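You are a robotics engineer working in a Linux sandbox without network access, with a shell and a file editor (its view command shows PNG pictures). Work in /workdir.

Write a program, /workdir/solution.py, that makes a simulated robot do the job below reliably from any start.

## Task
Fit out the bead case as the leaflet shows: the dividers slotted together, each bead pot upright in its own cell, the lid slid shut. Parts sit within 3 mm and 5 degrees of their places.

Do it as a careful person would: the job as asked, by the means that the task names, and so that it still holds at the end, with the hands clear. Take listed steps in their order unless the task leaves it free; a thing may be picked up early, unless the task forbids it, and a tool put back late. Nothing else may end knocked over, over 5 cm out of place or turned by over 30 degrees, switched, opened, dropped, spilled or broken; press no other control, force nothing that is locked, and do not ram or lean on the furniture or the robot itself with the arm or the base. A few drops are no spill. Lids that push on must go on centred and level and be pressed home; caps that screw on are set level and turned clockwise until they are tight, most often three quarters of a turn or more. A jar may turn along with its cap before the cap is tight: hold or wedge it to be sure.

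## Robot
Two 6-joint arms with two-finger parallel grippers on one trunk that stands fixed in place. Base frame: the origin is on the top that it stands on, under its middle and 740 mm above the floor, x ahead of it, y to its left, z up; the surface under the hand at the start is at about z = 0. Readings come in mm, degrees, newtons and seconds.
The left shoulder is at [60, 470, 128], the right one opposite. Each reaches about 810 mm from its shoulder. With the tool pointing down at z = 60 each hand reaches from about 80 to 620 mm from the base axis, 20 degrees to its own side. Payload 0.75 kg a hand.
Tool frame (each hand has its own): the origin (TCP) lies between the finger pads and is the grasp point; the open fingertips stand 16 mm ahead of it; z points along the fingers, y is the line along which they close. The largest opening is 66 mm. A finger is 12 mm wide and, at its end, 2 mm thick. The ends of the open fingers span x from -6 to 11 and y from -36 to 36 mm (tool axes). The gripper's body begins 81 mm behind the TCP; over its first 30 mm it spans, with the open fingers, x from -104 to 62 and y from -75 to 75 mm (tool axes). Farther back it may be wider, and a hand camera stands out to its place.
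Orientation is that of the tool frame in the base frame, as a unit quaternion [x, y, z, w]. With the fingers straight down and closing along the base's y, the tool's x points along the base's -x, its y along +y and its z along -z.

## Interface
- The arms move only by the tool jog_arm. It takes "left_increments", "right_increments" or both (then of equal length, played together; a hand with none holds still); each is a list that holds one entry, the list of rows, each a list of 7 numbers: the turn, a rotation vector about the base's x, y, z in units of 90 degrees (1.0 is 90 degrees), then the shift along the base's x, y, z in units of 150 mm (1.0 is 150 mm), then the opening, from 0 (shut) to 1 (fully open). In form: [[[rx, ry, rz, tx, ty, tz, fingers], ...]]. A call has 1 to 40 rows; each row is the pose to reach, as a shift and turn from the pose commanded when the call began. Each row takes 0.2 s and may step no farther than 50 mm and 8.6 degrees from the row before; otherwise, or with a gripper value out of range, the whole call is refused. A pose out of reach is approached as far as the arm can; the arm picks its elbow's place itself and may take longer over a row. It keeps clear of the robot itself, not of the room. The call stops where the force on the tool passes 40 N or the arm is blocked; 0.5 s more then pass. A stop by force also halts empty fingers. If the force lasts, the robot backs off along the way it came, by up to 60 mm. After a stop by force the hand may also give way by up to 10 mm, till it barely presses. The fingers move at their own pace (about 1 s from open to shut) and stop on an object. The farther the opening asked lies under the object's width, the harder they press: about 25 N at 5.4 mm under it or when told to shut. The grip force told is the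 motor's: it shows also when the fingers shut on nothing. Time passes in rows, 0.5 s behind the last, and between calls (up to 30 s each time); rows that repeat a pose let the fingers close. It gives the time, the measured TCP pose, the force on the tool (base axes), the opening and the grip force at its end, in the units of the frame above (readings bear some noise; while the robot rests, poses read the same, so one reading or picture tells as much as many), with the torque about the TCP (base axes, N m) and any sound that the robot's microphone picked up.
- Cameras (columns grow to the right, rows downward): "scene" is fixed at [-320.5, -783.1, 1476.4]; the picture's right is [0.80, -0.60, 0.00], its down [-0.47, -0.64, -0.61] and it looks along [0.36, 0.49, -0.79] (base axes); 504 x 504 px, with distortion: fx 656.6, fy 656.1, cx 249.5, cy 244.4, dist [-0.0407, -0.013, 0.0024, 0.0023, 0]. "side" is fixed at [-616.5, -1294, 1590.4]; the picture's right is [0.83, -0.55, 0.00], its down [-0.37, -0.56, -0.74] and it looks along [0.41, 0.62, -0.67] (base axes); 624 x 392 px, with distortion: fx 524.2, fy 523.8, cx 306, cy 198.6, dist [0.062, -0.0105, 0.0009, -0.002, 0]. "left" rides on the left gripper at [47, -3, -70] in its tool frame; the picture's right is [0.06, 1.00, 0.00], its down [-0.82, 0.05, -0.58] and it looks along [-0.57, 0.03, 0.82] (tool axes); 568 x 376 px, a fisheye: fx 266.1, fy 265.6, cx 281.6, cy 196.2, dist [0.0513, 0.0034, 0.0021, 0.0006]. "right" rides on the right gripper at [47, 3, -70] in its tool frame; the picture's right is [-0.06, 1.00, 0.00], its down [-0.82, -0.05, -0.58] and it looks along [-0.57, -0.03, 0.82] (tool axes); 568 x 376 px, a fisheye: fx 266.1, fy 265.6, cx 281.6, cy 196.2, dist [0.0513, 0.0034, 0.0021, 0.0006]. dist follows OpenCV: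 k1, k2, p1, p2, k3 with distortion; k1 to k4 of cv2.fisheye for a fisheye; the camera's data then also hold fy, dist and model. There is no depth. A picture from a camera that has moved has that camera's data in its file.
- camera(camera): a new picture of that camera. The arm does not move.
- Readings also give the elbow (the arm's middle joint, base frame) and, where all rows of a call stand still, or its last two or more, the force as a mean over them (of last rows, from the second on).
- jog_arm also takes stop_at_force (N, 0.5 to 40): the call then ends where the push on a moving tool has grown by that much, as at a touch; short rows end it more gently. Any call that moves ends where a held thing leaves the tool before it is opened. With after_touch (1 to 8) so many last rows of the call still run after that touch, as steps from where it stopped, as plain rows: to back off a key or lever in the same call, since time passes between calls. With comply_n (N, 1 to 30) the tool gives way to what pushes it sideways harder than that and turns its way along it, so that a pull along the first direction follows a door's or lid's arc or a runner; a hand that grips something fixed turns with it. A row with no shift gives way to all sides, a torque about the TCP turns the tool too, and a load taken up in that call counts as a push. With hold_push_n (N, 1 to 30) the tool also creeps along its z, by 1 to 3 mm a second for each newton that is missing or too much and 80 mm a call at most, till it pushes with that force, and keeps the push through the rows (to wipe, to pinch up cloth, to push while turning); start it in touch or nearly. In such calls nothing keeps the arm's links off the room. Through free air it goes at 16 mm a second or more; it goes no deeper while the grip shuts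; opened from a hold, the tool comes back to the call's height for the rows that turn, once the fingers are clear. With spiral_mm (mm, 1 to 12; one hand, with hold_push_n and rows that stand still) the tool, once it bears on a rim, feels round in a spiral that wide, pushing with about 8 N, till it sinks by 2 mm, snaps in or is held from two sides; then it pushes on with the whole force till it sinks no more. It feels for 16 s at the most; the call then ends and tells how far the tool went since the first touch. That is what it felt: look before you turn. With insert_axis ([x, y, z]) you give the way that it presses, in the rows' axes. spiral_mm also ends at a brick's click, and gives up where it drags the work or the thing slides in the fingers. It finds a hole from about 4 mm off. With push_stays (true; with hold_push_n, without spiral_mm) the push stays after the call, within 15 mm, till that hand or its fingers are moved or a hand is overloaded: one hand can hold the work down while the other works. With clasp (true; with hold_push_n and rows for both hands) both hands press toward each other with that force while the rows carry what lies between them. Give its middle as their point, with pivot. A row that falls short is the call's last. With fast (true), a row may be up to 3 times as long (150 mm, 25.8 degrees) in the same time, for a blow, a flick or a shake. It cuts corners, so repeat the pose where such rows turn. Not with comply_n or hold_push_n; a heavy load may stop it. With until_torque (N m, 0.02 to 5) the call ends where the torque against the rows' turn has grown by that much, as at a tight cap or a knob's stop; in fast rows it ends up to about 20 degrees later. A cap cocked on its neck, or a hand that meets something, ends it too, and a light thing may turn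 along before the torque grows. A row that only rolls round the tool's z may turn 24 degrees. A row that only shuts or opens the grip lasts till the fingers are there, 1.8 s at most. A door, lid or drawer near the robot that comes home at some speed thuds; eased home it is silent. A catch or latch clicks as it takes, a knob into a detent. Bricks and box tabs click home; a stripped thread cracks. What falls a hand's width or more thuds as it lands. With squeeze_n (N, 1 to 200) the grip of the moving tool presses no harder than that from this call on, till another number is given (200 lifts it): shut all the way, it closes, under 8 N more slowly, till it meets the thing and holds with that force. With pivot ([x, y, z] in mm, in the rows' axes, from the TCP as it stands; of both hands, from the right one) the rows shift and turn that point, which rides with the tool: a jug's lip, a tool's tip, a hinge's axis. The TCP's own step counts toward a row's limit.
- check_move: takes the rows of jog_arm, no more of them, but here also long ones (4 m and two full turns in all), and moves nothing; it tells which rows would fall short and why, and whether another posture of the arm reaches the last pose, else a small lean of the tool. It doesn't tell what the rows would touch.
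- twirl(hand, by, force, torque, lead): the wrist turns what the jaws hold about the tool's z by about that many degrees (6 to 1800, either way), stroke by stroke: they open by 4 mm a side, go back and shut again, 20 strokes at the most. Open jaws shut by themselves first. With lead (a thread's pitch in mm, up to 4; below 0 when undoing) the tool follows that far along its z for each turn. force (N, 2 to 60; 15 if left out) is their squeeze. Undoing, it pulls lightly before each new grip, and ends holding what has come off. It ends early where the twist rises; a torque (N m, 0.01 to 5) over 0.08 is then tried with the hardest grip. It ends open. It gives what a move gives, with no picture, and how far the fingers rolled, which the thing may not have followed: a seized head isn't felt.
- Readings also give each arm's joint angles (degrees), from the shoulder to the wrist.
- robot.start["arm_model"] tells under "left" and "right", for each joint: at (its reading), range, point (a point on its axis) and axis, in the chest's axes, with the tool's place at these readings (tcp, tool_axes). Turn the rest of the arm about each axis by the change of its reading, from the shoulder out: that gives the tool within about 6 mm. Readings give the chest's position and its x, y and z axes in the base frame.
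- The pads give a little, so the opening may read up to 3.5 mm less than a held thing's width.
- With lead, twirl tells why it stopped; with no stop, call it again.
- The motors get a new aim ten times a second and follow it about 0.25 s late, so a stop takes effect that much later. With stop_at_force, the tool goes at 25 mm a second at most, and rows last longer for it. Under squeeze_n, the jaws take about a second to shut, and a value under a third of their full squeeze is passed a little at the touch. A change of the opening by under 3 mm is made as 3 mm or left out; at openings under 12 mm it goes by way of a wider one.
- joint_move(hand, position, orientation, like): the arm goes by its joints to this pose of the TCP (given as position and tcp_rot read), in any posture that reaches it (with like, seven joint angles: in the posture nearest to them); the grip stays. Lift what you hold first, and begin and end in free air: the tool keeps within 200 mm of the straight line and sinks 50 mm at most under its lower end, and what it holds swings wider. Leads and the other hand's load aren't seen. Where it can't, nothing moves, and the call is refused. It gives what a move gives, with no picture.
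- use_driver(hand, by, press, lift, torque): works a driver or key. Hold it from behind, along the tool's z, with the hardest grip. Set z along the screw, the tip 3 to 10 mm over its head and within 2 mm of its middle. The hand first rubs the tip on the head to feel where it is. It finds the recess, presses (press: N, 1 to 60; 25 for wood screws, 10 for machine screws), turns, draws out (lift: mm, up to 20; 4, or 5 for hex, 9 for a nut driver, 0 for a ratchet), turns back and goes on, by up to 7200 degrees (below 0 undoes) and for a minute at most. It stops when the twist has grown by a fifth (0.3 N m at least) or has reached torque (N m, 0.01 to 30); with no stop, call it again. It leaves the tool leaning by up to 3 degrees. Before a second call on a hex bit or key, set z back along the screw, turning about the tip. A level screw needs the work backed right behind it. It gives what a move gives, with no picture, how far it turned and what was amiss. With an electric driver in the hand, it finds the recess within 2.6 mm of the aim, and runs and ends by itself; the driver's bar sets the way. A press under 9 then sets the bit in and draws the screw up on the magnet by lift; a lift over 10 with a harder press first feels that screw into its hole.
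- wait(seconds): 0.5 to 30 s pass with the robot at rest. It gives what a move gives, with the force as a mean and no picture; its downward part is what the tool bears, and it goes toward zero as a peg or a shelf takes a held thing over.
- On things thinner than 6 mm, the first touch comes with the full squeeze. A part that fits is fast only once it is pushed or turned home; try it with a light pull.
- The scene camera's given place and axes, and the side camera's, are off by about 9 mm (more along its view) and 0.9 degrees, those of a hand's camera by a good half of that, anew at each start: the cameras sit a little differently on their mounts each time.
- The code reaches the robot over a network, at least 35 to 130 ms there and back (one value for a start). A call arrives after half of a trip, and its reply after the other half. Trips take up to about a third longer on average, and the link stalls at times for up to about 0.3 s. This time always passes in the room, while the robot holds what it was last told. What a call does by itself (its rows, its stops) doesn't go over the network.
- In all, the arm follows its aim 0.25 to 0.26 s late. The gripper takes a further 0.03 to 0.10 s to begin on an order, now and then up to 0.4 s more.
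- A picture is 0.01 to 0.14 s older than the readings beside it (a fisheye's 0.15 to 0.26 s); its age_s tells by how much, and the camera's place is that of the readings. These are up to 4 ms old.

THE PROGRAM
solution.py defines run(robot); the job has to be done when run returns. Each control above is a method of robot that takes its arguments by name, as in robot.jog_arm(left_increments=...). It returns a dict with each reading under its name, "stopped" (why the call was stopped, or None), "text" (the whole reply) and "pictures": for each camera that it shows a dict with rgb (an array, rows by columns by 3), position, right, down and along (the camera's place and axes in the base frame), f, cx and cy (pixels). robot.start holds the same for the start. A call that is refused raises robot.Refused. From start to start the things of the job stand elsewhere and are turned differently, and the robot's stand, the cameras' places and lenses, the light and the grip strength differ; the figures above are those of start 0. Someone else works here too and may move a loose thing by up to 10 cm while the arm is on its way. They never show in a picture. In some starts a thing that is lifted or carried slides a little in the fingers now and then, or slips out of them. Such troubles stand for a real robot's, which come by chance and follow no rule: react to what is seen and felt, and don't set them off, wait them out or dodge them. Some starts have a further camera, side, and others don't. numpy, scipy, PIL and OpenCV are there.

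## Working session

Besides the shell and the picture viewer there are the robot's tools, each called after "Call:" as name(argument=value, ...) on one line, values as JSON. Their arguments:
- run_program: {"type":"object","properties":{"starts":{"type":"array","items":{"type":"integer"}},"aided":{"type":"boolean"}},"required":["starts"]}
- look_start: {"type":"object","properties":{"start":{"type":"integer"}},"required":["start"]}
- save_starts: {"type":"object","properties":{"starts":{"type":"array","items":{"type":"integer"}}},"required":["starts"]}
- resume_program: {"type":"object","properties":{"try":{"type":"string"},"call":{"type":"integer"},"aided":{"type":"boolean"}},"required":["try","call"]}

Start 0 reads:
time: 0.0
left_position: [285.8, 209.8, 304.5]
left_tcp_rot: [0.001, 1.0, 0.008, -0.007]
left_ft_force: [0.9, 0.3, 0.0]
left_torque: [-0.03, -0.01, 0.02]
left_finger_gap: 66.0
left_gripper_force: 0.2
left_joint angles: [49.1, -0.2, 0.0, 75.5, 0.0, 105.9, 48.9]
left_elbow: [98.1, 426.2, 428.0]
right_position: [287.1, -7.5, 236.6]
right_tcp_rot: [-0.004, 1.0, -0.006, -0.003]
right_ft_force: [0.5, 1.3, 0.5]
right_torque: [-0.02, 0.02, 0.01]
right_finger_gap: 66.0
right_gripper_force: 0.1
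right_joint angles: [63.8, 42.4, 0.0, 22.6, 0.1, 115.8, 63.3]
right_elbow: [169.0, -249.0, 308.9]
chest position: [0.0, -0.1, 128.0]
chest axes: [[1.0, 0.0, 0.0], [0.0, 1.0, 0.0], [0.0, 0.0, 1.0]]
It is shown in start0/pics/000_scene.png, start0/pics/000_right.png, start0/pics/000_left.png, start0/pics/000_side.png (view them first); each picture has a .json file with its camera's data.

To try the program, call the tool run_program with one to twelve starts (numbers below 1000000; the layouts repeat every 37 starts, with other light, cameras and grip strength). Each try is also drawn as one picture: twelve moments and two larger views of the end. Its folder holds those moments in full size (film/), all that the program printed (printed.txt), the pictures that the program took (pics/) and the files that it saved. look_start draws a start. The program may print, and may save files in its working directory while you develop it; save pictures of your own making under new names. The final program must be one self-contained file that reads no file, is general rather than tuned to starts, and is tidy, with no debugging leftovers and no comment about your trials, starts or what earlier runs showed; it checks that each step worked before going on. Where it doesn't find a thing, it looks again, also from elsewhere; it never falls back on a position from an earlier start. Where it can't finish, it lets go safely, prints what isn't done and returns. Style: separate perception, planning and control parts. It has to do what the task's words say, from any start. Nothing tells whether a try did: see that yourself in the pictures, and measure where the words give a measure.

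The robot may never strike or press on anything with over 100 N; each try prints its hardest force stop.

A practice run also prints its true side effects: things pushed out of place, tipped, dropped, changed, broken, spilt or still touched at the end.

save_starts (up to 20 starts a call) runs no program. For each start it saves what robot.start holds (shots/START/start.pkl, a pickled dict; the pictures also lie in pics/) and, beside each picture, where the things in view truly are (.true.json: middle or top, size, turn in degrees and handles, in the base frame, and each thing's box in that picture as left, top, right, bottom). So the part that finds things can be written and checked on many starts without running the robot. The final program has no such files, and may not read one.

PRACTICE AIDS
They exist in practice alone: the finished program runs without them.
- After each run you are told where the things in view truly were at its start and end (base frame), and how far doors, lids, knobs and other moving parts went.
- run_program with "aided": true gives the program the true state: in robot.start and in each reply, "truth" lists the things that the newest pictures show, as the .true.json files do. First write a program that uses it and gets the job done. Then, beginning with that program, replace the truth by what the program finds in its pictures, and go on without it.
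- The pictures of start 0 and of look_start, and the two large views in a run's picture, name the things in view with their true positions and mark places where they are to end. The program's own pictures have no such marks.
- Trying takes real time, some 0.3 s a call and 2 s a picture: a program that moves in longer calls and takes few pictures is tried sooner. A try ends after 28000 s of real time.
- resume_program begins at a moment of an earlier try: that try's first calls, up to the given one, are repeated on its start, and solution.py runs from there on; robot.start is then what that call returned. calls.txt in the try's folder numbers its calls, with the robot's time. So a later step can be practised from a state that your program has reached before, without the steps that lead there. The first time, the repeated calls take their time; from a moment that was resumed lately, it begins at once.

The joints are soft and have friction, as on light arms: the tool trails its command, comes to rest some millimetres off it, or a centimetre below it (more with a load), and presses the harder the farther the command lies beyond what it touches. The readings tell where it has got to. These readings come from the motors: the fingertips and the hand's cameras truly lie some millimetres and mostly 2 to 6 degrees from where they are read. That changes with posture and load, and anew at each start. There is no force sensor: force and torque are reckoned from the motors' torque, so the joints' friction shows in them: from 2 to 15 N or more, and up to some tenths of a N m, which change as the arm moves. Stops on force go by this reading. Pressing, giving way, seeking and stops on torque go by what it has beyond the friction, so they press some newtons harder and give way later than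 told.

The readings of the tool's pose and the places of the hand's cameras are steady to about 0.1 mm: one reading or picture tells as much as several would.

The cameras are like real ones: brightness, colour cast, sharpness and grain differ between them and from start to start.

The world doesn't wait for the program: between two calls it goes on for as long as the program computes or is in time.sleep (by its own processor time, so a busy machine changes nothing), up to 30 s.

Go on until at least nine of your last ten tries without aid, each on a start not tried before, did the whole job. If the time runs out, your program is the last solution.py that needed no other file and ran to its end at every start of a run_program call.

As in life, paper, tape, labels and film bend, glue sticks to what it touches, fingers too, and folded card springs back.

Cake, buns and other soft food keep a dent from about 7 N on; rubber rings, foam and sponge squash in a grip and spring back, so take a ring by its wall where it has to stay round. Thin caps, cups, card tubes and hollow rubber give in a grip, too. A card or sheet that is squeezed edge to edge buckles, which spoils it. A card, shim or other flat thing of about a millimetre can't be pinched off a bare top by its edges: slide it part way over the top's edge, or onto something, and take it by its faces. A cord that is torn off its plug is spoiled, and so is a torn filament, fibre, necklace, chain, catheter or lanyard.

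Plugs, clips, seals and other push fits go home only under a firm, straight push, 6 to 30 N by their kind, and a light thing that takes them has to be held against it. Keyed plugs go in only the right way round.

```bash
cd /workdir; ls -laR . | head -60; cat start0/pics/*.json | head -100
```

```text
.:
total 16
drwxr-xr-x  4 agent agent 4096 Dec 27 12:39 .
drwxr-xr-x 22 root  root  4096 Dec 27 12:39 ..
drwxr-xr-x  2 agent agent 4096 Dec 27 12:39 pics
drwxr-xr-x  3 agent agent 4096 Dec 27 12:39 start0

./pics:
total 8
drwxr-xr-x 2 agent agent 4096 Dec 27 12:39 .
drwxr-xr-x 4 agent agent 4096 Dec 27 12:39 ..

./start0:
total 12
drwxr-xr-x 3 agent agent 4096 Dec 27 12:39 .
drwxr-xr-x 4 agent agent 4096 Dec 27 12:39 ..
drwxr-xr-x 2 agent agent 4096 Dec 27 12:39 pics

./start0/pics:
total 1336
drwxr-xr-x 2 agent agent   4096 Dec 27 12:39 .
drwxr-xr-x 3 agent agent   4096 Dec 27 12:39 ..
-rw-r--r-- 1 agent agent    269 Jan  1  1970 000_left.json
-rw-r--r-- 1 agent agent 324570 Jan  1  1970 000_left.png
-rw-r--r-- 1 agent agent    271 Jan  1  1970 000_right.json
-rw-r--r-- 1 agent agent 310340 Jan  1  1970 000_right.png
-rw-r--r-- 1 agent agent    276 Jan  1  1970 000_scene.json
-rw-r--r-- 1 agent agent 369662 Jan  1  1970 000_scene.png
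-rw-r--r-- 1 agent agent    275 Jan  1  1970 000_side.json
-rw-r--r-- 1 agent agent 329389 Jan  1  1970 000_side.png
{"position": [239.4, 205.2, 375.0], "right": [-0.056, 0.9983, 0.0155], "down": [0.8242, 0.0375, 0.5651], "along": [0.5636, 0.0443, -0.8249], "f": 266.1, "cx": 281.6, "cy": 196.2, "fy": 265.6, "dist": [0.0513, 0.0034, 0.0021, 0.0006], "model": "fisheye", "age_s": 0.211}{"position": [241.9, -4.8, 307.6], "right": [0.0519, 0.9986, -0.0138], "down": [0.8202, -0.0348, 0.5711], "along": [0.5698, -0.0411, -0.8208], "f": 266.1, "cx": 281.6, "cy": 196.2, "fy": 265.6, "dist": [0.0513, 0.0034, 0.0021, 0.0006], "model": "fisheye", "age_s": 0.241}{"position": [-320.5, -783.1, 1476.4], "right": [0.8016, -0.5978, 0.0], "down": [-0.4748, -0.6367, -0.6076], "along": [0.3632, 0.4871, -0.7942], "f": 656.6, "cx": 249.5, "cy": 244.4, "fy": 656.1, "dist": [-0.0407, -0.013, 0.0024, 0.0023, 0], "model": "radial", "age_s": 0.093}{"position": [-616.5, -1294.0, 1590.4], "right": [0.8349, -0.5505, 0.0], "down": [-0.3696, -0.5605, -0.7411], "along": [0.408, 0.6187, -0.6714], "f": 524.2, "cx": 306.0, "cy": 198.6, "fy": 523.8, "dist": [0.062, -0.0105, 0.0009, -0.002, 0], "model": "radial", "age_s": 0.055}
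```

View /workdir/start0/pics/000_scene.png

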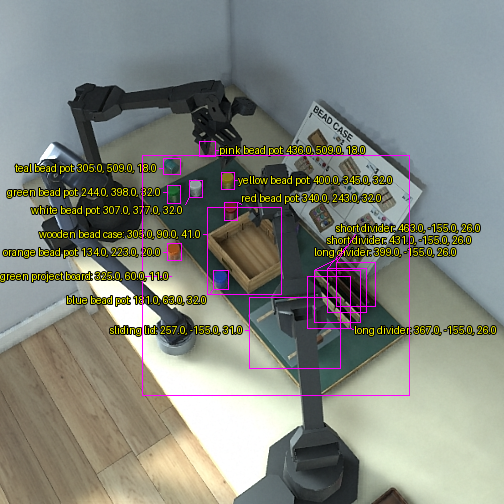

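View /workdir/start0/pics/000_right.png

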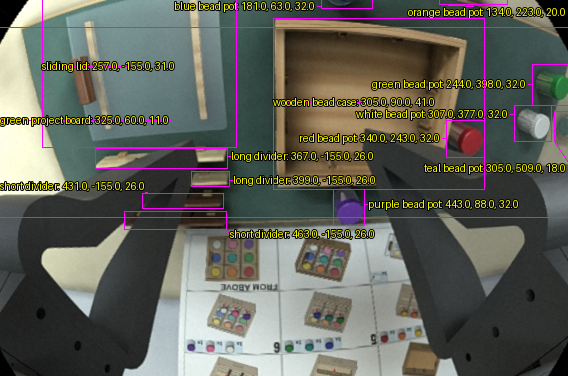

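View /workdir/start0/pics/000_left.png

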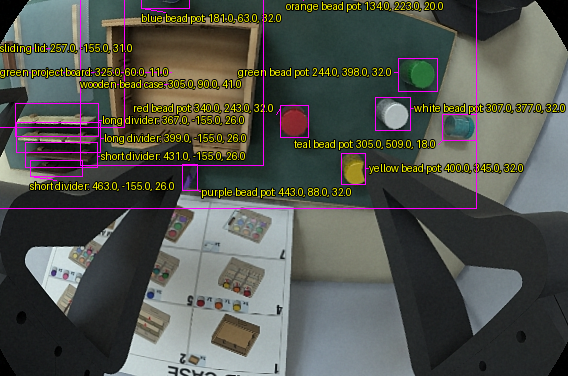

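View /workdir/start0/pics/000_side.png

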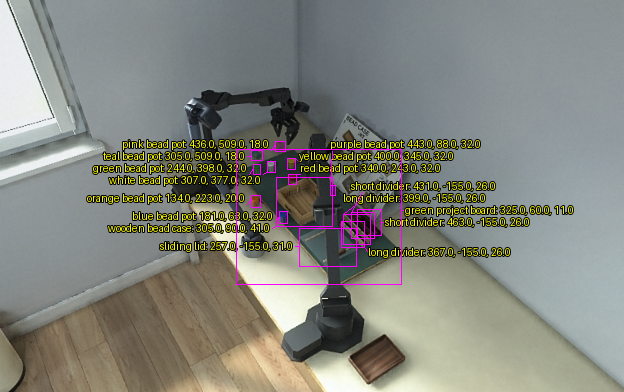

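Call:
save_starts(starts=[0,1,2,3,4,5,6,7,8,9,10,11,12,13,14,15,16,17,18,19])

```text
shots/0: start.pkl, pics/000_scene.true.json, pics/000_right.true.json, pics/000_left.true.json, pics/000_side.true.json
shots/1: start.pkl, pics/000_scene.true.json, pics/000_right.true.json, pics/000_left.true.json, pics/000_side.true.json
shots/2: start.pkl, pics/000_scene.true.json, pics/000_right.true.json, pics/000_left.true.json, pics/000_side.true.json
shots/3: start.pkl, pics/000_scene.true.json, pics/000_right.true.json, pics/000_left.true.json, pics/000_side.true.json
shots/4: start.pkl, pics/000_scene.true.json, pics/000_right.true.json, pics/000_left.true.json, pics/000_side.true.json
shots/5: start.pkl, pics/000_scene.true.json, pics/000_right.true.json, pics/000_left.true.json, pics/000_side.true.json
shots/6: start.pkl, pics/000_scene.true.json, pics/000_right.true.json, pics/000_left.true.json, pics/000_side.true.json
shots/7: start.pkl, pics/000_scene.true.json, pics/000_right.true.json, pics/000_left.true.json, pics/000_side.true.json
shots/8: start.pkl, pics/000_scene.true.json, pics/000_right.true.json, pics/000_left.true.json, pics/000_side.true.json
shots/9: start.pkl, pics/000_scene.true.json, pics/000_right.true.json, pics/000_left.true.json, pics/000_side.true.json
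shots/10: start.pkl, pics/000_scene.true.json, pics/000_right.true.json, pics/000_left.true.json, pics/000_side.true.json
shots/11: start.pkl, pics/000_scene.true.json, pics/000_right.true.json, pics/000_left.true.json, pics/000_side.true.json
shots/12: start.pkl, pics/000_scene.true.json, pics/000_right.true.json, pics/000_left.true.json, pics/000_side.true.json
shots/13: start.pkl, pics/000_scene.true.json, pics/000_right.true.json, pics/000_left.true.json, pics/000_side.true.json
shots/14: start.pkl, pics/000_scene.true.json, pics/000_right.true.json, pics/000_left.true.json, pics/000_side.true.json
shots/15: start.pkl, pics/000_scene.true.json, pics/000_right.true.json, pics/000_left.true.json, pics/000_side.true.json
shots/16: start.pkl, pics/000_scene.true.json, pics/000_right.true.json, pics/000_left.true.json, pics/000_side.true.json
shots/17: start.pkl, pics/000_scene.true.json, pics/000_right.true.json, pics/000_left.true.json, pics/000_side.true.json
shots/18: start.pkl, pics/000_scene.true.json, pics/000_right.true.json, pics/000_left.true.json, pics/000_side.true.json
shots/19: start.pkl, pics/000_scene.true.json, pics/000_right.true.json, pics/000_left.true.json, pics/000_side.true.json
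```

```bash
cd /workdir; nproc; free -g; python3 -c "
import sys, numpy, scipy, cv2, PIL; print(sys.version, numpy.__version__, scipy.__version__, cv2.__version__, PIL.__version__)"; pip list 2>/dev/null
```

```text
2
               total        used        free      shared  buff/cache   available
Mem:               3           0           3           0           0           3
Swap:              0           0           0
3.13.15 (main, Aug  5 2026, 12:25:43) [GCC 15.3.0] 2.3.5 1.16.1 4.12.0 12.3.0
```

```bash
cd /workdir; ls shots/0 shots/0/pics; cat shots/0/pics/000_scene.true.json; echo; python3 -c "
import pickle
d=pickle.load(open('shots/0/start.pkl','rb'))
for k,v in d.items():
    if k=='pictures':
        for c,p in v.items(): print(c,{a:(b if a!='rgb' else b.shape) for a,b in p.items()})
    else: print(k,':',v)
"
```

```text
shots/0:
pics
start.pkl

shots/0/pics:
000_left.json
000_left.png
000_left.true.json
000_right.json
000_right.png
000_right.true.json
000_scene.json
000_scene.png
000_scene.true.json
000_side.json
000_side.png
000_side.true.json
{"time_s": 0.0, "things": [{"name": "long divider", "centre": [367.0, -155.0, 26.0], "size": [175.0, 4.0, 28.0], "yaw": -90.0, "tilt": 0, "foot_top_z": [12.0, 40.0], "box": [307, 276, 350, 328]}, {"name": "long divider", "centre": [399.0, -155.0, 26.0], "size": [175.0, 4.0, 28.0], "yaw": -90.0, "tilt": 0, "foot_top_z": [12.0, 40.0], "box": [314, 270, 360, 322]}, {"name": "short divider", "centre": [431.0, -155.0, 26.0], "size": [151.0, 4.0, 28.0], "yaw": -90.0, "tilt": 0, "foot_top_z": [12.0, 40.0], "box": [327, 268, 366, 312]}, {"name": "short divider", "centre": [463.0, -155.0, 26.0], "size": [151.0, 4.0, 28.0], "yaw": -90.0, "tilt": 0, "foot_top_z": [12.0, 40.0], "box": [336, 262, 375, 306]}, {"name": "red bead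 pot", "centre": [340.0, 243.0, 32.0], "size": [36.0, 36.0, 40.0], "yaw": 46.0, "tilt": 0, "foot_top_z": [12.0, 52.0], "box": [224, 202, 237, 220]}, {"name": "orange bead pot", "centre": [134.0, 223.0, 20.0], "size": [36.0, 36.0, 40.0], "yaw": 119.0, "tilt": 0, "foot_top_z": [0.0, 40.0], "box": [167, 243, 181, 260]}, {"name": "yellow bead pot", "centre": [400.0, 345.0, 32.0], "size": [36.0, 36.0, 40.0], "yaw": -151.0, "tilt": 0, "foot_top_z": [12.0, 52.0], "box": [221, 172, 234, 189]}, {"name": "green bead pot", "centre": [244.0, 398.0, 32.0], "size": [36.0, 36.0, 40.0], "yaw": 39.0, "tilt": 0, "foot_top_z": [12.0, 52.0], "box": [167, 185, 180, 203]}, {"name": "teal bead pot", "centre": [305.0, 509.0, 18.0], "size": [36.0, 36.0, 40.0], "yaw": -174.0, "tilt": 90, "foot_top_z": [-3.0, 39.0], "box": [163, 158, 180, 174]}, {"name": "blue bead pot", "centre": [181.0, 63.0, 32.0], "size": [36.0, 36.0, 40.0], "yaw": -137.0, "tilt": 0, "foot_top_z": [12.0, 52.0], "box": [213, 270, 228, 289]}, {"name": "purple bead pot", "centre": [443.0, 88.0, 32.0], "size": [36.0, 36.0, 40.0], "yaw": 161.0, "tilt": 0, "foot_top_z": [12.0, 52.0]}, {"name": "pink bead pot", "centre": [436.0, 509.0, 18.0], "size": [36.0, 36.0, 40.0], "yaw": -6.0, "tilt": 90, "foot_top_z": [-3.0, 39.0], "box": [199, 141, 215, 156]}, {"name": "white bead pot", "centre": [307.0, 377.0, 32.0], "size": [36.0, 36.0, 40.0], "yaw": 73.0, "tilt": 0, "foot_top_z": [12.0, 52.0], "box": [189, 180, 202, 197]}, {"name": "sliding lid", "centre": [257.0, -155.0, 31.0], "size": [184.0, 159.0, 22.0], "yaw": -90.0, "tilt": 0, "foot_top_z": [20.0, 42.0], "box": [249, 297, 341, 367]}, {"name": "wooden bead case", "centre": [305.0, 90.0, 41.0], "size": [192.0, 168.0, 58.0], "yaw": -90.0, "tilt": 0, "foot_top_z": [12.0, 70.0], "box": [207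, 207, 281, 294]}, {"name": "green project board", "centre": [325.0, 60.0, 11.0], "size": [800.0, 320.0, 22.0], "yaw": -90.0, "tilt": 0, "foot_top_z": [0.0, 22.0], "box": [142, 155, 409, 395]}]}
stopped : None
text : time: 0.0
left_position: [285.8, 209.8, 304.5]
left_tcp_rot: [0.001, 1.0, 0.008, -0.007]
left_ft_force: [0.9, 0.3, 0.0]
left_torque: [-0.03, -0.01, 0.02]
left_finger_gap: 66.0
left_gripper_force: 0.2
left_joint angles: [49.1, -0.2, 0.0, 75.5, 0.0, 105.9, 48.9]
left_elbow: [98.1, 426.2, 428.0]
right_position: [287.1, -7.5, 236.6]
right_tcp_rot: [-0.004, 1.0, -0.006, -0.003]
right_ft_force: [0.5, 1.3, 0.5]
right_torque: [-0.02, 0.02, 0.01]
right_finger_gap: 66.0
right_gripper_force: 0.1
right_joint angles: [63.8, 42.4, 0.0, 22.6, 0.1, 115.8, 63.3]
right_elbow: [169.0, -249.0, 308.9]
chest position: [0.0, -0.1, 128.0]
chest axes: [[1.0, 0.0, 0.0], [0.0, 1.0, 0.0], [0.0, 0.0, 1.0]]
time : 0.0
left_position : [285.8, 209.8, 304.5]
left_tcp_rot : [0.001, 1.0, 0.008, -0.007]
left_ft_force : [0.9, 0.3, 0.0]
left_torque : [-0.03, -0.01, 0.02]
left_finger_gap : 66.0
left_gripper_force : 0.2
left_joint angles : [49.1, -0.2, 0.0, 75.5, 0.0, 105.9, 48.9]
left_elbow : [98.1, 426.2, 428.0]
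right_position : [287.1, -7.5, 236.6]
right_tcp_rot : [-0.004, 1.0, -0.006, -0.003]
right_ft_force : [0.5, 1.3, 0.5]
right_torque : [-0.02, 0.02, 0.01]
right_finger_gap : 66.0
right_gripper_force : 0.1
right_joint angles : [63.8, 42.4, 0.0, 22.6, 0.1, 115.8, 63.3]
right_elbow : [169.0, -249.0, 308.9]
chest position : [0.0, -0.1, 128.0]
chest axes : [[1.0, 0.0, 0.0], [0.0, 1.0, 0.0], [0.0, 0.0, 1.0]]
scene {'position': array([-320.5, -783.1, 1476.4]), 'right': array([ 0.8016, -0.5978,  0.    ]), 'down': array([-0.4748, -0.6367, -0.6076]), 'along': array([ 0.3632,  0.4871, -0.7942]), 'f': 656.6, 'cx': 249.5, 'cy': 244.4, 'fy': 656.1, 'dist': array([-0.0407, -0.013 ,  0.0024,  0.0023,  0.    ]), 'model': 'radial', 'age_s': 0.093, 'rgb': (504, 504, 3)}
right {'position': array([241.9,  -4.8, 307.6]), 'right': array([ 0.0519,  0.9986, -0.0138]), 'down': array([ 0.8202, -0.0348,  0.5711]), 'along': array([ 0.5698, -0.0411, -0.8208]), 'f': 266.1, 'cx': 281.6, 'cy': 196.2, 'fy': 265.6, 'dist': array([0.0513, 0.0034, 0.0021, 0.0006]), 'model': 'fisheye', 'age_s': 0.241, 'rgb': (376, 568, 3)}
left {'position': array([239.4, 205.2, 375. ]), 'right': array([-0.056 ,  0.9983,  0.0155]), 'down': array([0.8242, 0.0375, 0.5651]), 'along': array([ 0.5636,  0.0443, -0.8249]), 'f': 266.1, 'cx': 281.6, 'cy': 196.2, 'fy': 265.6, 'dist': array([0.0513, 0.0034, 0.0021, 0.0006]), 'model': 'fisheye', 'age_s': 0.211, 'rgb': (376, 568, 3)}
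side {'position': array([ -616.5, -1294. ,  1590.4]), 'right': array([ 0.8349, -0.5505,  0.    ]), 'down': array([-0.3696, -0.5605, -0.7411]), 'along': array([ 0.408 ,  0.6187, -0.6714]), 'f': 524.2, 'cx': 306.0, 'cy': 198.6, 'fy': 523.8, 'dist': array([ 0.062 , -0.0105,  0.0009, -0.002 ,  0.    ]), 'model': 'radial', 'age_s': 0.055, 'rgb': (392, 624, 3)}
arm_model : {'left': {'at': [49.06, -0.18, 0.0, 75.51, -0.01, 105.9, 48.89], 'range': [[-175.0, 175.0], [-104.0, 70.0], [0.0, 0.0], [2.0, 178.0], [-175.0, 175.0], [-105.0, 126.0], [-175.0, 175.0]], 'point': [[60.0, 470.0, -48.0], [60.0, 470.0, 0.0], [60.0, 470.0, 0.0], [98.4, 425.7, 300.2], [225.2, 279.6, 350.9], [288.6, 206.5, 376.2], [287.1, 208.2, 271.5]], 'axis': [[0.0, 0.0, -1.0], [0.7554, 0.6553, 0.0], [0.0, 0.0, 0.0], [0.7554, 0.6553, 0.0], [-0.6339, 0.7308, -0.2532], [0.7553, 0.6553, 0.0002], [0.0139, -0.0164, 0.9998]], 'slides': [False, False, False, False, False, False, False], 'tcp': [285.9, 209.8, 176.5], 'tool_axes': [[-0.9999, 0.002, 0.0132], [0.0022, 0.9999, 0.0164], [-0.0131, 0.0164, -0.9998]]}, 'right': {'at': [63.84, 42.39, 0.0, 22.56, 0.06, 115.82, 63.28], 'range': [[-175.0, 175.0], [-104.0, 70.0], [0.0, 0.0], [2.0, 178.0], [-175.0, 175.0], [-105.0, 126.0], [-175.0, 175.0]], 'point': [[60.0, -470.0, -48.0], [60.0, -470.0, 0.0], [60.0, -470.0, 0.0], [168.6, -249.0, 181.5], [248.5, -86.4, 266.1], [288.4, -5.1, 308.5], [287.7, -6.3, 203.7]], 'axis': [[0.0, 0.0, 1.0], [-0.8975, 0.4409, 0.0], [0.0, 0.0, 0.0], [-0.8975, 0.4409, 0.0], [0.3995, 0.8131, 0.4234], [-0.8977, 0.4405, 0.001], [-0.0068, -0.0117, -0.9999]], 'slides': [False, False, False, False, False, False, False], 'tcp': [287.1, -7.4, 108.7], 'tool_axes': [[-0.9999, -0.0094, 0.0061], [-0.0095, 0.9999, -0.0117], [-0.006, -0.0117, -0.9999]]}}
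```

Call:
save_starts(starts=[20,21,22,23,24,25,26,27,28,29,30,31,32,33,34,35,36])

```text
shots/20: start.pkl, pics/000_scene.true.json, pics/000_right.true.json, pics/000_left.true.json, pics/000_side.true.json
shots/21: start.pkl, pics/000_scene.true.json, pics/000_right.true.json, pics/000_left.true.json, pics/000_side.true.json
shots/22: start.pkl, pics/000_scene.true.json, pics/000_right.true.json, pics/000_left.true.json, pics/000_side.true.json
shots/23: start.pkl, pics/000_scene.true.json, pics/000_right.true.json, pics/000_left.true.json, pics/000_side.true.json
shots/24: start.pkl, pics/000_scene.true.json, pics/000_right.true.json, pics/000_left.true.json, pics/000_side.true.json
shots/25: start.pkl, pics/000_scene.true.json, pics/000_right.true.json, pics/000_left.true.json, pics/000_side.true.json
shots/26: start.pkl, pics/000_scene.true.json, pics/000_right.true.json, pics/000_left.true.json, pics/000_side.true.json
shots/27: start.pkl, pics/000_scene.true.json, pics/000_right.true.json, pics/000_left.true.json, pics/000_side.true.json
shots/28: start.pkl, pics/000_scene.true.json, pics/000_right.true.json, pics/000_left.true.json, pics/000_side.true.json
shots/29: start.pkl, pics/000_scene.true.json, pics/000_right.true.json, pics/000_left.true.json, pics/000_side.true.json
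shots/30: start.pkl, pics/000_scene.true.json, pics/000_right.true.json, pics/000_left.true.json, pics/000_side.true.json
shots/31: start.pkl, pics/000_scene.true.json, pics/000_right.true.json, pics/000_left.true.json, pics/000_side.true.json
shots/32: start.pkl, pics/000_scene.true.json, pics/000_right.true.json, pics/000_left.true.json, pics/000_side.true.json
shots/33: start.pkl, pics/000_scene.true.json, pics/000_right.true.json, pics/000_left.true.json, pics/000_side.true.json
shots/34: start.pkl, pics/000_scene.true.json, pics/000_right.true.json, pics/000_left.true.json, pics/000_side.true.json
shots/35: start.pkl, pics/000_scene.true.json, pics/000_right.true.json, pics/000_left.true.json, pics/000_side.true.json
shots/36: start.pkl, pics/000_scene.true.json, pics/000_right.true.json, pics/000_left.true.json, pics/000_side.true.json
```

```bash
cd /workdir; mkdir -p tools view; cat > tools/summ.py <<'E'
import json,pickle,glob,sys
for s in range(37):
    th={}
    for f in sorted(glob.glob(f'shots/{s}/pics/*.true.json')):
        for t in json.load(open(f))['things']:
            th[(t['name'],tuple(t['centre']))]=t
    d=pickle.load(open(f'shots/{s}/start.pkl','rb'))
    print('==',s,list(d['pictures']),d['left_position'],d['right_position'], d['chest position'])
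    o=[]
    for (n,c),t in th.items():
        if 'pot' in n: o.append(f"{n.split()[0]}{[int(x) for x in c]}{'T' if t['tilt'] else ''}{'' if t['size']==[36,36,40] else t['size']}")
        else: print('  ',n,c,t['size'],t['yaw'],t['tilt'],t['foot_top_z'])
    print('  ',' '.join(o))
E
python3 tools/summ.py | head -150
```

```text
== 0 ['scene', 'right', 'left', 'side'] [285.8, 209.8, 304.5] [287.1, -7.5, 236.6] [0.0, -0.1, 128.0]
   long divider (367.0, -155.0, 26.0) [175.0, 4.0, 28.0] -90.0 0 [12.0, 40.0]
   long divider (399.0, -155.0, 26.0) [175.0, 4.0, 28.0] -90.0 0 [12.0, 40.0]
   short divider (431.0, -155.0, 26.0) [151.0, 4.0, 28.0] -90.0 0 [12.0, 40.0]
   short divider (463.0, -155.0, 26.0) [151.0, 4.0, 28.0] -90.0 0 [12.0, 40.0]
   sliding lid (257.0, -155.0, 31.0) [184.0, 159.0, 22.0] -90.0 0 [20.0, 42.0]
   wooden bead case (305.0, 90.0, 41.0) [192.0, 168.0, 58.0] -90.0 0 [12.0, 70.0]
   green project board (325.0, 60.0, 11.0) [800.0, 320.0, 22.0] -90.0 0 [0.0, 22.0]
   red[340, 243, 32] orange[134, 223, 20] yellow[400, 345, 32] green[244, 398, 32] teal[305, 509, 18]T blue[181, 63, 32] purple[443, 88, 32] pink[436, 509, 18]T white[307, 377, 32]
== 1 ['scene', 'right', 'left', 'side'] [298.6, 190.7, 290.9] [339.9, -90.0, 234.4] [-0.1, -0.0, 128.0]
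   long divider (367.0, -255.0, 26.0) [175.0, 4.0, 28.0] -90.0 0 [12.0, 40.0]
   long divider (399.0, -255.0, 26.0) [175.0, 4.0, 28.0] -90.0 0 [12.0, 40.0]
   short divider (431.0, -255.0, 26.0) [151.0, 4.0, 28.0] -90.0 0 [12.0, 40.0]
   short divider (463.0, -255.0, 26.0) [151.0, 4.0, 28.0] -90.0 0 [12.0, 40.0]
   sliding lid (257.0, -255.0, 31.0) [184.0, 159.0, 22.0] -90.0 0 [20.0, 42.0]
   wooden bead case (305.0, -10.0, 41.0) [192.0, 168.0, 58.0] -90.0 0 [12.0, 70.0]
   green project board (325.0, -40.0, 11.0) [800.0, 320.0, 22.0] -90.0 0 [0.0, 22.0]
   red[456, 79, 32] orange[145, 29, 20] yellow[342, 271, 32] green[172, 169, 32] teal[517, 217, 18]T blue[169, 275, 32] purple[451, 147, 32] pink[327, 359, 32] white[406, 325, 32]
== 2 ['scene', 'right', 'left', 'side'] [327.9, 131.8, 234.8] [336.3, -104.8, 261.8] [0.2, -0.1, 128.1]
   long divider (367.0, -255.0, 26.0) [175.0, 4.0, 28.0] -90.0 0 [12.0, 40.0]
   long divider (399.0, -255.0, 26.0) [175.0, 4.0, 28.0] -90.0 0 [12.0, 40.0]
   short divider (431.0, -255.0, 26.0) [151.0, 4.0, 28.0] -90.0 0 [12.0, 40.0]
   short divider (463.0, -255.0, 26.0) [151.0, 4.0, 28.0] -90.0 0 [12.0, 40.0]
   sliding lid (257.0, -255.0, 31.0) [184.0, 159.0, 22.0] -90.0 0 [20.0, 42.0]
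   wooden bead case (305.0, -10.0, 41.0) [192.0, 168.0, 58.0] -90.0 0 [12.0, 70.0]
   green project board (325.0, -40.0, 11.0) [800.0, 320.0, 22.0] -90.0 0 [0.0, 22.0]
   red[327, 177, 32] orange[236, 314, 32] yellow[385, 215, 32] green[118, 313, 18]T teal[467, 401, 18]T blue[250, 192, 32] purple[459, 34, 32] pink[445, 197, 32] white[452, 278, 32]
== 3 ['scene', 'right', 'left', 'side'] [320.3, 268.8, 235.9] [341.6, -81.7, 233.8] [-0.0, 0.1, 127.9]
   long divider (367.0, -255.0, 26.0) [175.0, 4.0, 28.0] -90.0 0 [12.0, 40.0]
   long divider (399.0, -255.0, 26.0) [175.0, 4.0, 28.0] -90.0 0 [12.0, 40.0]
   short divider (431.0, -255.0, 26.0) [151.0, 4.0, 28.0] -90.0 0 [12.0, 40.0]
   short divider (463.0, -255.0, 26.0) [151.0, 4.0, 28.0] -90.0 0 [12.0, 40.0]
   sliding lid (257.0, -255.0, 31.0) [184.0, 159.0, 22.0] -90.0 0 [20.0, 42.0]
   wooden bead case (305.0, -10.0, 41.0) [192.0, 168.0, 58.0] -90.0 0 [12.0, 70.0]
   green project board (325.0, -40.0, 11.0) [800.0, 320.0, 22.0] -90.0 0 [0.0, 22.0]
   red[366, 155, 32] orange[167, 303, 32] yellow[432, 348, 32] green[275, 352, 32] teal[362, 335, 32] blue[205, 401, 18]T purple[449, -43, 32] pink[477, 243, 32] white[281, 249, 32]
== 4 ['scene', 'right', 'left', 'side'] [334.0, 113.2, 234.3] [322.5, -142.5, 264.7] [-0.0, 0.1, 128.1]
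   long divider (367.0, -255.0, 26.0) [175.0, 4.0, 28.0] -90.0 0 [12.0, 40.0]
   long divider (399.0, -255.0, 26.0) [175.0, 4.0, 28.0] -90.0 0 [12.0, 40.0]
   short divider (431.0, -255.0, 26.0) [151.0, 4.0, 28.0] -90.0 0 [12.0, 40.0]
   short divider (463.0, -255.0, 26.0) [151.0, 4.0, 28.0] -90.0 0 [12.0, 40.0]
   sliding lid (257.0, -255.0, 31.0) [184.0, 159.0, 22.0] -90.0 0 [20.0, 42.0]
   wooden bead case (305.0, -10.0, 41.0) [192.0, 168.0, 58.0] -90.0 0 [12.0, 70.0]
   green project board (325.0, -40.0, 11.0) [800.0, 320.0, 22.0] -90.0 0 [0.0, 22.0]
   red[439, -5, 32] orange[138, 199, 20] yellow[530, 210, 18]T green[193, 254, 32] teal[433, 201, 32] blue[121, -17, 18]T purple[372, 132, 32] pink[377, 402, 18]T white[360, 213, 32]
== 5 ['scene', 'right', 'left', 'side'] [313.5, 164.4, 235.0] [334.2, -110.1, 234.5] [0.2, -0.1, 127.9]
   long divider (367.0, -255.0, 26.0) [175.0, 4.0, 28.0] -90.0 0 [12.0, 40.0]
   long divider (399.0, -255.0, 26.0) [175.0, 4.0, 28.0] -90.0 0 [12.0, 40.0]
   short divider (431.0, -255.0, 26.0) [151.0, 4.0, 28.0] -90.0 0 [12.0, 40.0]
   short divider (463.0, -255.0, 26.0) [151.0, 4.0, 28.0] -90.0 0 [12.0, 40.0]
   sliding lid (257.0, -255.0, 31.0) [184.0, 159.0, 22.0] -90.0 0 [20.0, 42.0]
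   wooden bead case (305.0, -10.0, 41.0) [192.0, 168.0, 58.0] -90.0 0 [12.0, 70.0]
   green project board (325.0, -40.0, 11.0) [800.0, 320.0, 22.0] -90.0 0 [0.0, 22.0]
   red[410, 141, 32] orange[119, 282, 18]T yellow[377, 269, 32] green[244, 357, 32] teal[467, 327, 32] blue[118, -39, 18]T purple[448, 4, 32] pink[467, 249, 32] white[400, 333, 32]
== 6 ['scene', 'right', 'left', 'side'] [315.6, 159.5, 288.3] [334.0, -109.3, 234.4] [0.1, 0.2, 128.0]
   long divider (367.0, -255.0, 26.0) [175.0, 4.0, 28.0] -90.0 0 [12.0, 40.0]
   long divider (399.0, -255.0, 26.0) [175.0, 4.0, 28.0] -90.0 0 [12.0, 40.0]
   short divider (431.0, -255.0, 26.0) [151.0, 4.0, 28.0] -90.0 0 [12.0, 40.0]
   short divider (463.0, -255.0, 26.0) [151.0, 4.0, 28.0] -90.0 0 [12.0, 40.0]
   sliding lid (257.0, -255.0, 31.0) [184.0, 159.0, 22.0] -90.0 0 [20.0, 42.0]
   wooden bead case (305.0, -10.0, 41.0) [192.0, 168.0, 58.0] -90.0 0 [12.0, 70.0]
   green project board (325.0, -40.0, 11.0) [800.0, 320.0, 22.0] -90.0 0 [0.0, 22.0]
   red[436, -42, 32] orange[128, 76, 20] yellow[371, 398, 18]T green[117, -1, 18]T teal[468, 229, 32] blue[118, 263, 18]T purple[438, 163, 32] pink[479, 312, 32] white[305, 215, 32]
== 7 ['scene', 'right', 'left', 'side'] [309.7, 170.4, 235.8] [328.0, -129.6, 235.2] [0.0, 0.1, 128.0]
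   long divider (367.0, -255.0, 26.0) [175.0, 4.0, 28.0] -90.0 0 [12.0, 40.0]
   long divider (399.0, -255.0, 26.0) [175.0, 4.0, 28.0] -90.0 0 [12.0, 40.0]
   short divider (431.0, -255.0, 26.0) [151.0, 4.0, 28.0] -90.0 0 [12.0, 40.0]
   short divider (463.0, -255.0, 26.0) [151.0, 4.0, 28.0] -90.0 0 [12.0, 40.0]
   sliding lid (257.0, -255.0, 31.0) [184.0, 159.0, 22.0] -90.0 0 [20.0, 42.0]
   wooden bead case (305.0, -10.0, 41.0) [192.0, 168.0, 58.0] -90.0 0 [12.0, 70.0]
   green project board (325.0, -40.0, 11.0) [800.0, 320.0, 22.0] -90.0 0 [0.0, 22.0]
   red[317, 159, 32] orange[140, 325, 20] yellow[366, 228, 32] green[246, 189, 32] teal[341, 351, 32] blue[143, 246, 20] purple[430, 131, 32] pink[480, 270, 32] white[404, 304, 32]
== 8 ['scene', 'right', 'left', 'side'] [353.8, 222.0, 235.3] [278.2, -75.9, 260.4] [-0.1, 0.1, 127.9]
   long divider (367.0, -255.0, 26.0) [175.0, 4.0, 28.0] -90.0 0 [12.0, 40.0]
   long divider (399.0, -255.0, 26.0) [175.0, 4.0, 28.0] -90.0 0 [12.0, 40.0]
   short divider (431.0, -255.0, 26.0) [151.0, 4.0, 28.0] -90.0 0 [12.0, 40.0]
   short divider (463.0, -255.0, 26.0) [151.0, 4.0, 28.0] -90.0 0 [12.0, 40.0]
   sliding lid (257.0, -255.0, 31.0) [184.0, 159.0, 22.0] -90.0 0 [20.0, 42.0]
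   wooden bead case (305.0, -10.0, 41.0) [192.0, 168.0, 58.0] -90.0 0 [12.0, 70.0]
   green project board (325.0, -40.0, 11.0) [800.0, 320.0, 22.0] -90.0 0 [0.0, 22.0]
   red[331, 161, 32] orange[122, 207, 18]T yellow[458, 261, 32] green[179, 389, 18]T teal[313, 280, 32] blue[205, 134, 32] purple[466, 17, 32] pink[358, 341, 32] white[461, 350, 32]
== 9 ['scene', 'right', 'left', 'side'] [304.0, 180.8, 274.0] [396.2, -468.6, 266.9] [0.1, 0.0, 128.1]
   long divider (367.0, -255.0, 26.0) [175.0, 4.0, 28.0] -90.0 0 [12.0, 40.0]
   long divider (399.0, -255.0, 26.0) [175.0, 4.0, 28.0] -90.0 0 [12.0, 40.0]
   short divider (431.0, -255.0, 26.0) [151.0, 4.0, 28.0] -90.0 0 [12.0, 40.0]
   short divider (463.0, -255.0, 26.0) [151.0, 4.0, 28.0] -90.0 0 [12.0, 40.0]
   sliding lid (257.0, -255.0, 31.0) [184.0, 159.0, 22.0] -90.0 0 [20.0, 42.0]
   wooden bead case (305.0, -10.0, 41.0) [192.0, 168.0, 58.0] -90.0 0 [12.0, 70.0]
   green project board (325.0, -40.0, 11.0) [800.0, 320.0, 22.0] -90.0 0 [0.0, 22.0]
   red[432, -90, 32] orange[177, 400, 18]T yellow[332, 340, 32] green[118, -123, 18]T teal[334, 231, 32] blue[240, 294, 32] purple[428, 72, 32] pink[443, 251, 32] white[452, 342, 32]
== 10 ['scene', 'right', 'left', 'side'] [306.8, 285.5, 309.0] [285.6, -30.8, 257.6] [-0.1, -0.1, 128.1]
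   long divider (367.0, -155.0, 26.0) [175.0, 4.0, 28.0] -90.0 0 [12.0, 40.0]
   long divider (399.0, -155.0, 26.0) [175.0, 4.0, 28.0] -90.0 0 [12.0, 40.0]
   short divider (431.0, -155.0, 26.0) [151.0, 4.0, 28.0] -90.0 0 [12.0, 40.0]
   short divider (463.0, -155.0, 26.0) [151.0, 4.0, 28.0] -90.0 0 [12.0, 40.0]
   sliding lid (257.0, -155.0, 31.0) [184.0, 159.0, 22.0] -90.0 0 [20.0, 42.0]
   wooden bead case (305.0, 90.0, 41.0) [192.0, 168.0, 58.0] -90.0 0 [12.0, 70.0]
   green project board (325.0, 60.0, 11.0) [800.0, 320.0, 22.0] -90.0 0 [0.0, 22.0]
   red[429, 139, 32] orange[180, 163, 32] yellow[389, 286, 32] green[127, 252, 20] teal[440, 407, 32] blue[217, 267, 32] purple[403, 225, 32] pink[325, 506, 18]T white[305, 357, 32]
== 11 ['scene', 'right', 'left', 'side'] [336.8, 248.1, 236.2] [331.5, -117.7, 234.7] [0.0, 0.0, 128.1]
   long divider (367.0, -255.0, 26.0) [175.0, 4.0, 28.0] -90.0 0 [12.0, 40.0]
   long divider (399.0, -255.0, 26.0) [175.0, 4.0, 28.0] -90.0 0 [12.0, 40.0]
   short divider (431.0, -255.0, 26.0) [151.0, 4.0, 28.0] -90.0 0 [12.0, 40.0]
   short divider (463.0, -255.0, 26.0) [151.0, 4.0, 28.0] -90.0 0 [12.0, 40.0]
   sliding lid (257.0, -255.0, 31.0) [184.0, 159.0, 22.0] -90.0 0 [20.0, 42.0]
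   wooden bead case (305.0, -10.0, 41.0) [192.0, 168.0, 58.0] -90.0 0 [12.0, 70.0]
   green project board (325.0, -40.0, 11.0) [800.0, 320.0, 22.0] -90.0 0 [0.0, 22.0]
   red[431, 101, 32] orange[179, -43, 32] yellow[408, 317, 32] green[226, 326, 32] teal[458, 194, 32] blue[277, 240, 32] purple[386, 164, 32] pink[344, 297, 32] white[412, 252, 32]
== 12 ['scene', 'right', 'left', 'side'] [303.8, 288.4, 265.4] [286.5, -21.1, 258.4] [-0.1, -0.0, 128.0]
   long divider (367.0, -155.0, 26.0) [175.0, 4.0, 28.0] -90.0 0 [12.0, 40.0]
   long divider (399.0, -155.0, 26.0) [175.0, 4.0, 28.0] -90.0 0 [12.0, 40.0]
   short divider (431.0, -155.0, 26.0) [151.0, 4.0, 28.0] -90.0 0 [12.0, 40.0]
   short divider (463.0, -155.0, 26.0) [151.0, 4.0, 28.0] -90.0 0 [12.0, 40.0]
   sliding lid (257.0, -155.0, 31.0) [184.0, 159.0, 22.0] -90.0 0 [20.0, 42.0]
   wooden bead case (305.0, 90.0, 41.0) [192.0, 168.0, 58.0] -90.0 0 [12.0, 70.0]
   green project board (325.0, 60.0, 11.0) [800.0, 320.0, 22.0] -90.0 0 [0.0, 22.0]
   red[426, 36, 32] orange[214, 270, 32] yellow[477, 370, 32] green[133, 275, 20] teal[366, 395, 32] blue[230, 443, 32] purple[413, 272, 32] pink[375, 500, 18]T white[457, 427, 32]
== 13 ['scene', 'right', 'left', 'side'] [321.4, 147.0, 235.4] [336.6, -101.5, 234.2] [-0.0, 0.0, 128.0]
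   long divider (367.0, -255.0, 26.0) [175.0, 4.0, 28.0] -90.0 0 [12.0, 40.0]
   long divider (399.0, -255.0, 26.0) [175.0, 4.0, 28.0] -90.0 0 [12.0, 40.0]
   short divider (431.0, -255.0, 26.0) [151.0, 4.0, 28.0] -90.0 0 [12.0, 40.0]
   short divider (463.0, -255.0, 26.0) [151.0, 4.0, 28.0] -90.0 0 [12.0, 40.0]
   sliding lid (257.0, -255.0, 31.0) [184.0, 159.0, 22.0] -90.0 0 [20.0, 42.0]
   wooden bead case (305.0, -10.0, 41.0) [192.0, 168.0, 58.0] -90.0 0 [12.0, 70.0]
   green project board (325.0, -40.0, 11.0) [800.0, 320.0, 22.0] -90.0 0 [0.0, 22.0]
   red[446, -53, 32] orange[136, 186, 20] yellow[303, 211, 32] green[124, -96, 18]T teal[376, 352, 32] blue[117, 123, 18]T purple[456, -117, 32] pink[389, 288, 32] white[469, 249, 32]
== 14 ['scene', 'right', 'left', 'side'] [321.5, 267.9, 257.9] [277.5, -73.8, 266.4] [0.1, -0.2, 128.0]
   long divider (367.0, -205.0, 26.0) [175.0, 4.0, 28.0] -90.0 0 [12.0, 40.0]
   long divider (399.0, -205.0, 26.0) [175.0, 4.0, 28.0] -90.0 0 [12.0, 40.0]
   short divider (431.0, -205.0, 26.0) [151.0, 4.0, 28.0] -90.0 0 [12.0, 40.0]
   short divider (463.0, -205.0, 26.0) [151.0, 4.0, 28.0] -90.0 0 [12.0, 40.0]
   sliding lid (257.0, -205.0, 31.0) [184.0, 159.0, 22.0] -90.0 0 [20.0, 42.0]
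   wooden bead case (305.0, 40.0, 41.0) [192.0, 168.0, 58.0] -90.0 0 [12.0, 70.0]
   green project board (325.0, 10.0, 11.0) [800.0, 320.0, 22.0] -90.0 0 [0.0, 22.0]
   red[280, 199, 32] orange[217, 389, 32] yellow[442, 250, 32] green[141, 234, 20] teal[326, 291, 32] blue[264, 326, 32] purple[376, 231, 32] pink[320, 444, 18]T white[445, 342, 32]
== 15 ['scene', 'right', 'left', 'side'] [303.5, 181.8, 235.9] [273.0, -92.1, 284.1] [0.2, 0.0, 128.2]
   long divider (367.0, -255.0, 26.0) [175.0, 4.0, 28.0] -90.0 0 [12.0, 40.0]
   long divider (399.0, -255.0, 26.0) [175.0, 4.0, 28.0] -90.0 0 [12.0, 40.0]
   short divider (431.0, -255.0, 26.0) [151.0, 4.0, 28.0] -90.0 0 [12.0, 40.0]
   short divider (463.0, -255.0, 26.0) [151.0, 4.0, 28.0] -90.0 0 [12.0, 40.0]
   sliding lid (257.0, -255.0, 31.0) [184.0, 159.0, 22.0] -90.0 0 [20.0, 42.0]
   wooden bead case (305.0, -10.0, 41.0) [192.0, 168.0, 58.0] -90.0 0 [12.0, 70.0]
   green project board (325.0, -40.0, 11.0) [800.0, 320.0, 22.0] -90.0 0 [0.0, 22.0]
   red[439, 92, 32] orange[118, 154, 18]T yellow[407, 346, 32] green[129, -73, 18]T teal[410, 258, 32] blue[175, 247, 32] purple[462, -36, 32] pink[466, 327, 32] white[345, 196, 32]
== 16 ['scene', 'right', 'left', 'side'] [328.2, 353.5, 236.8] [286.9, -14.4, 233.7] [-0.1, 0.1, 128.1]
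   long divider (367.0, -155.0, 26.0) [175.0, 4.0, 28.0] -90.0 0 [12.0, 40.0]
   long divider (399.0, -155.0, 26.0) [175.0, 4.0, 28.0] -90.0 0 [12.0, 40.0]
   short divider (431.0, -155.0, 26.0) [151.0, 4.0, 28.0] -90.0 0 [12.0, 40.0]
   short divider (463.0, -155.0, 26.0) [151.0, 4.0, 28.0] -90.0 0 [12.0, 40.0]
   sliding lid (257.0, -155.0, 31.0) [184.0, 159.0, 22.0] -90.0 0 [20.0, 42.0]Traceback (most recent call last):
  File "/workdir/tools/summ.py", line 12, in <module>
    else: print('  ',n,c,t['size'],t['yaw'],t['tilt'],t['foot_top_z'])
          ~~~~~^^^^^^^^^^^^^^^^^^^^^^^^^^^^^^^^^^^^^^^^^^^^^^^^^^^^^^^
BrokenPipeError: [Errno 32] Broken pipe
```

```bash
cd /workdir; cat > tools/mont.py <<'E'
import pickle,sys,numpy as np,cv2
cam=sys.argv[1]; out=sys.argv[2]; cols=int(sys.argv[3]); ss=[int(x) for x in sys.argv[4:]]
ims=[]
for s in ss:
    d=pickle.load(open(f'shots/{s}/start.pkl','rb'))
    im=d['pictures'][cam]['rgb'][:,:,::-1].copy()
    cv2.putText(im,str(s),(5,20),0,0.7,(0,255,255),2)
    ims.append(im)
h=max(i.shape[0] for i in ims);w=max(i.shape[1] for i in ims)
rows=(len(ims)+cols-1)//cols
M=np.zeros((rows*h,cols*w,3),np.uint8)
for k,i in enumerate(ims):
    M[(k//cols)*h:(k//cols)*h+i.shape[0],(k%cols)*w:(k%cols)*w+i.shape[1]]=i
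cv2.imwrite(out,M)
E
python3 tools/mont.py scene view/m1.png 3 0 1 2 3 4 5 6 7 8;python3 tools/mont.py right view/m2.png 3 0 1 2 3 4 5 6 7 8
```

```text
(no output)
```

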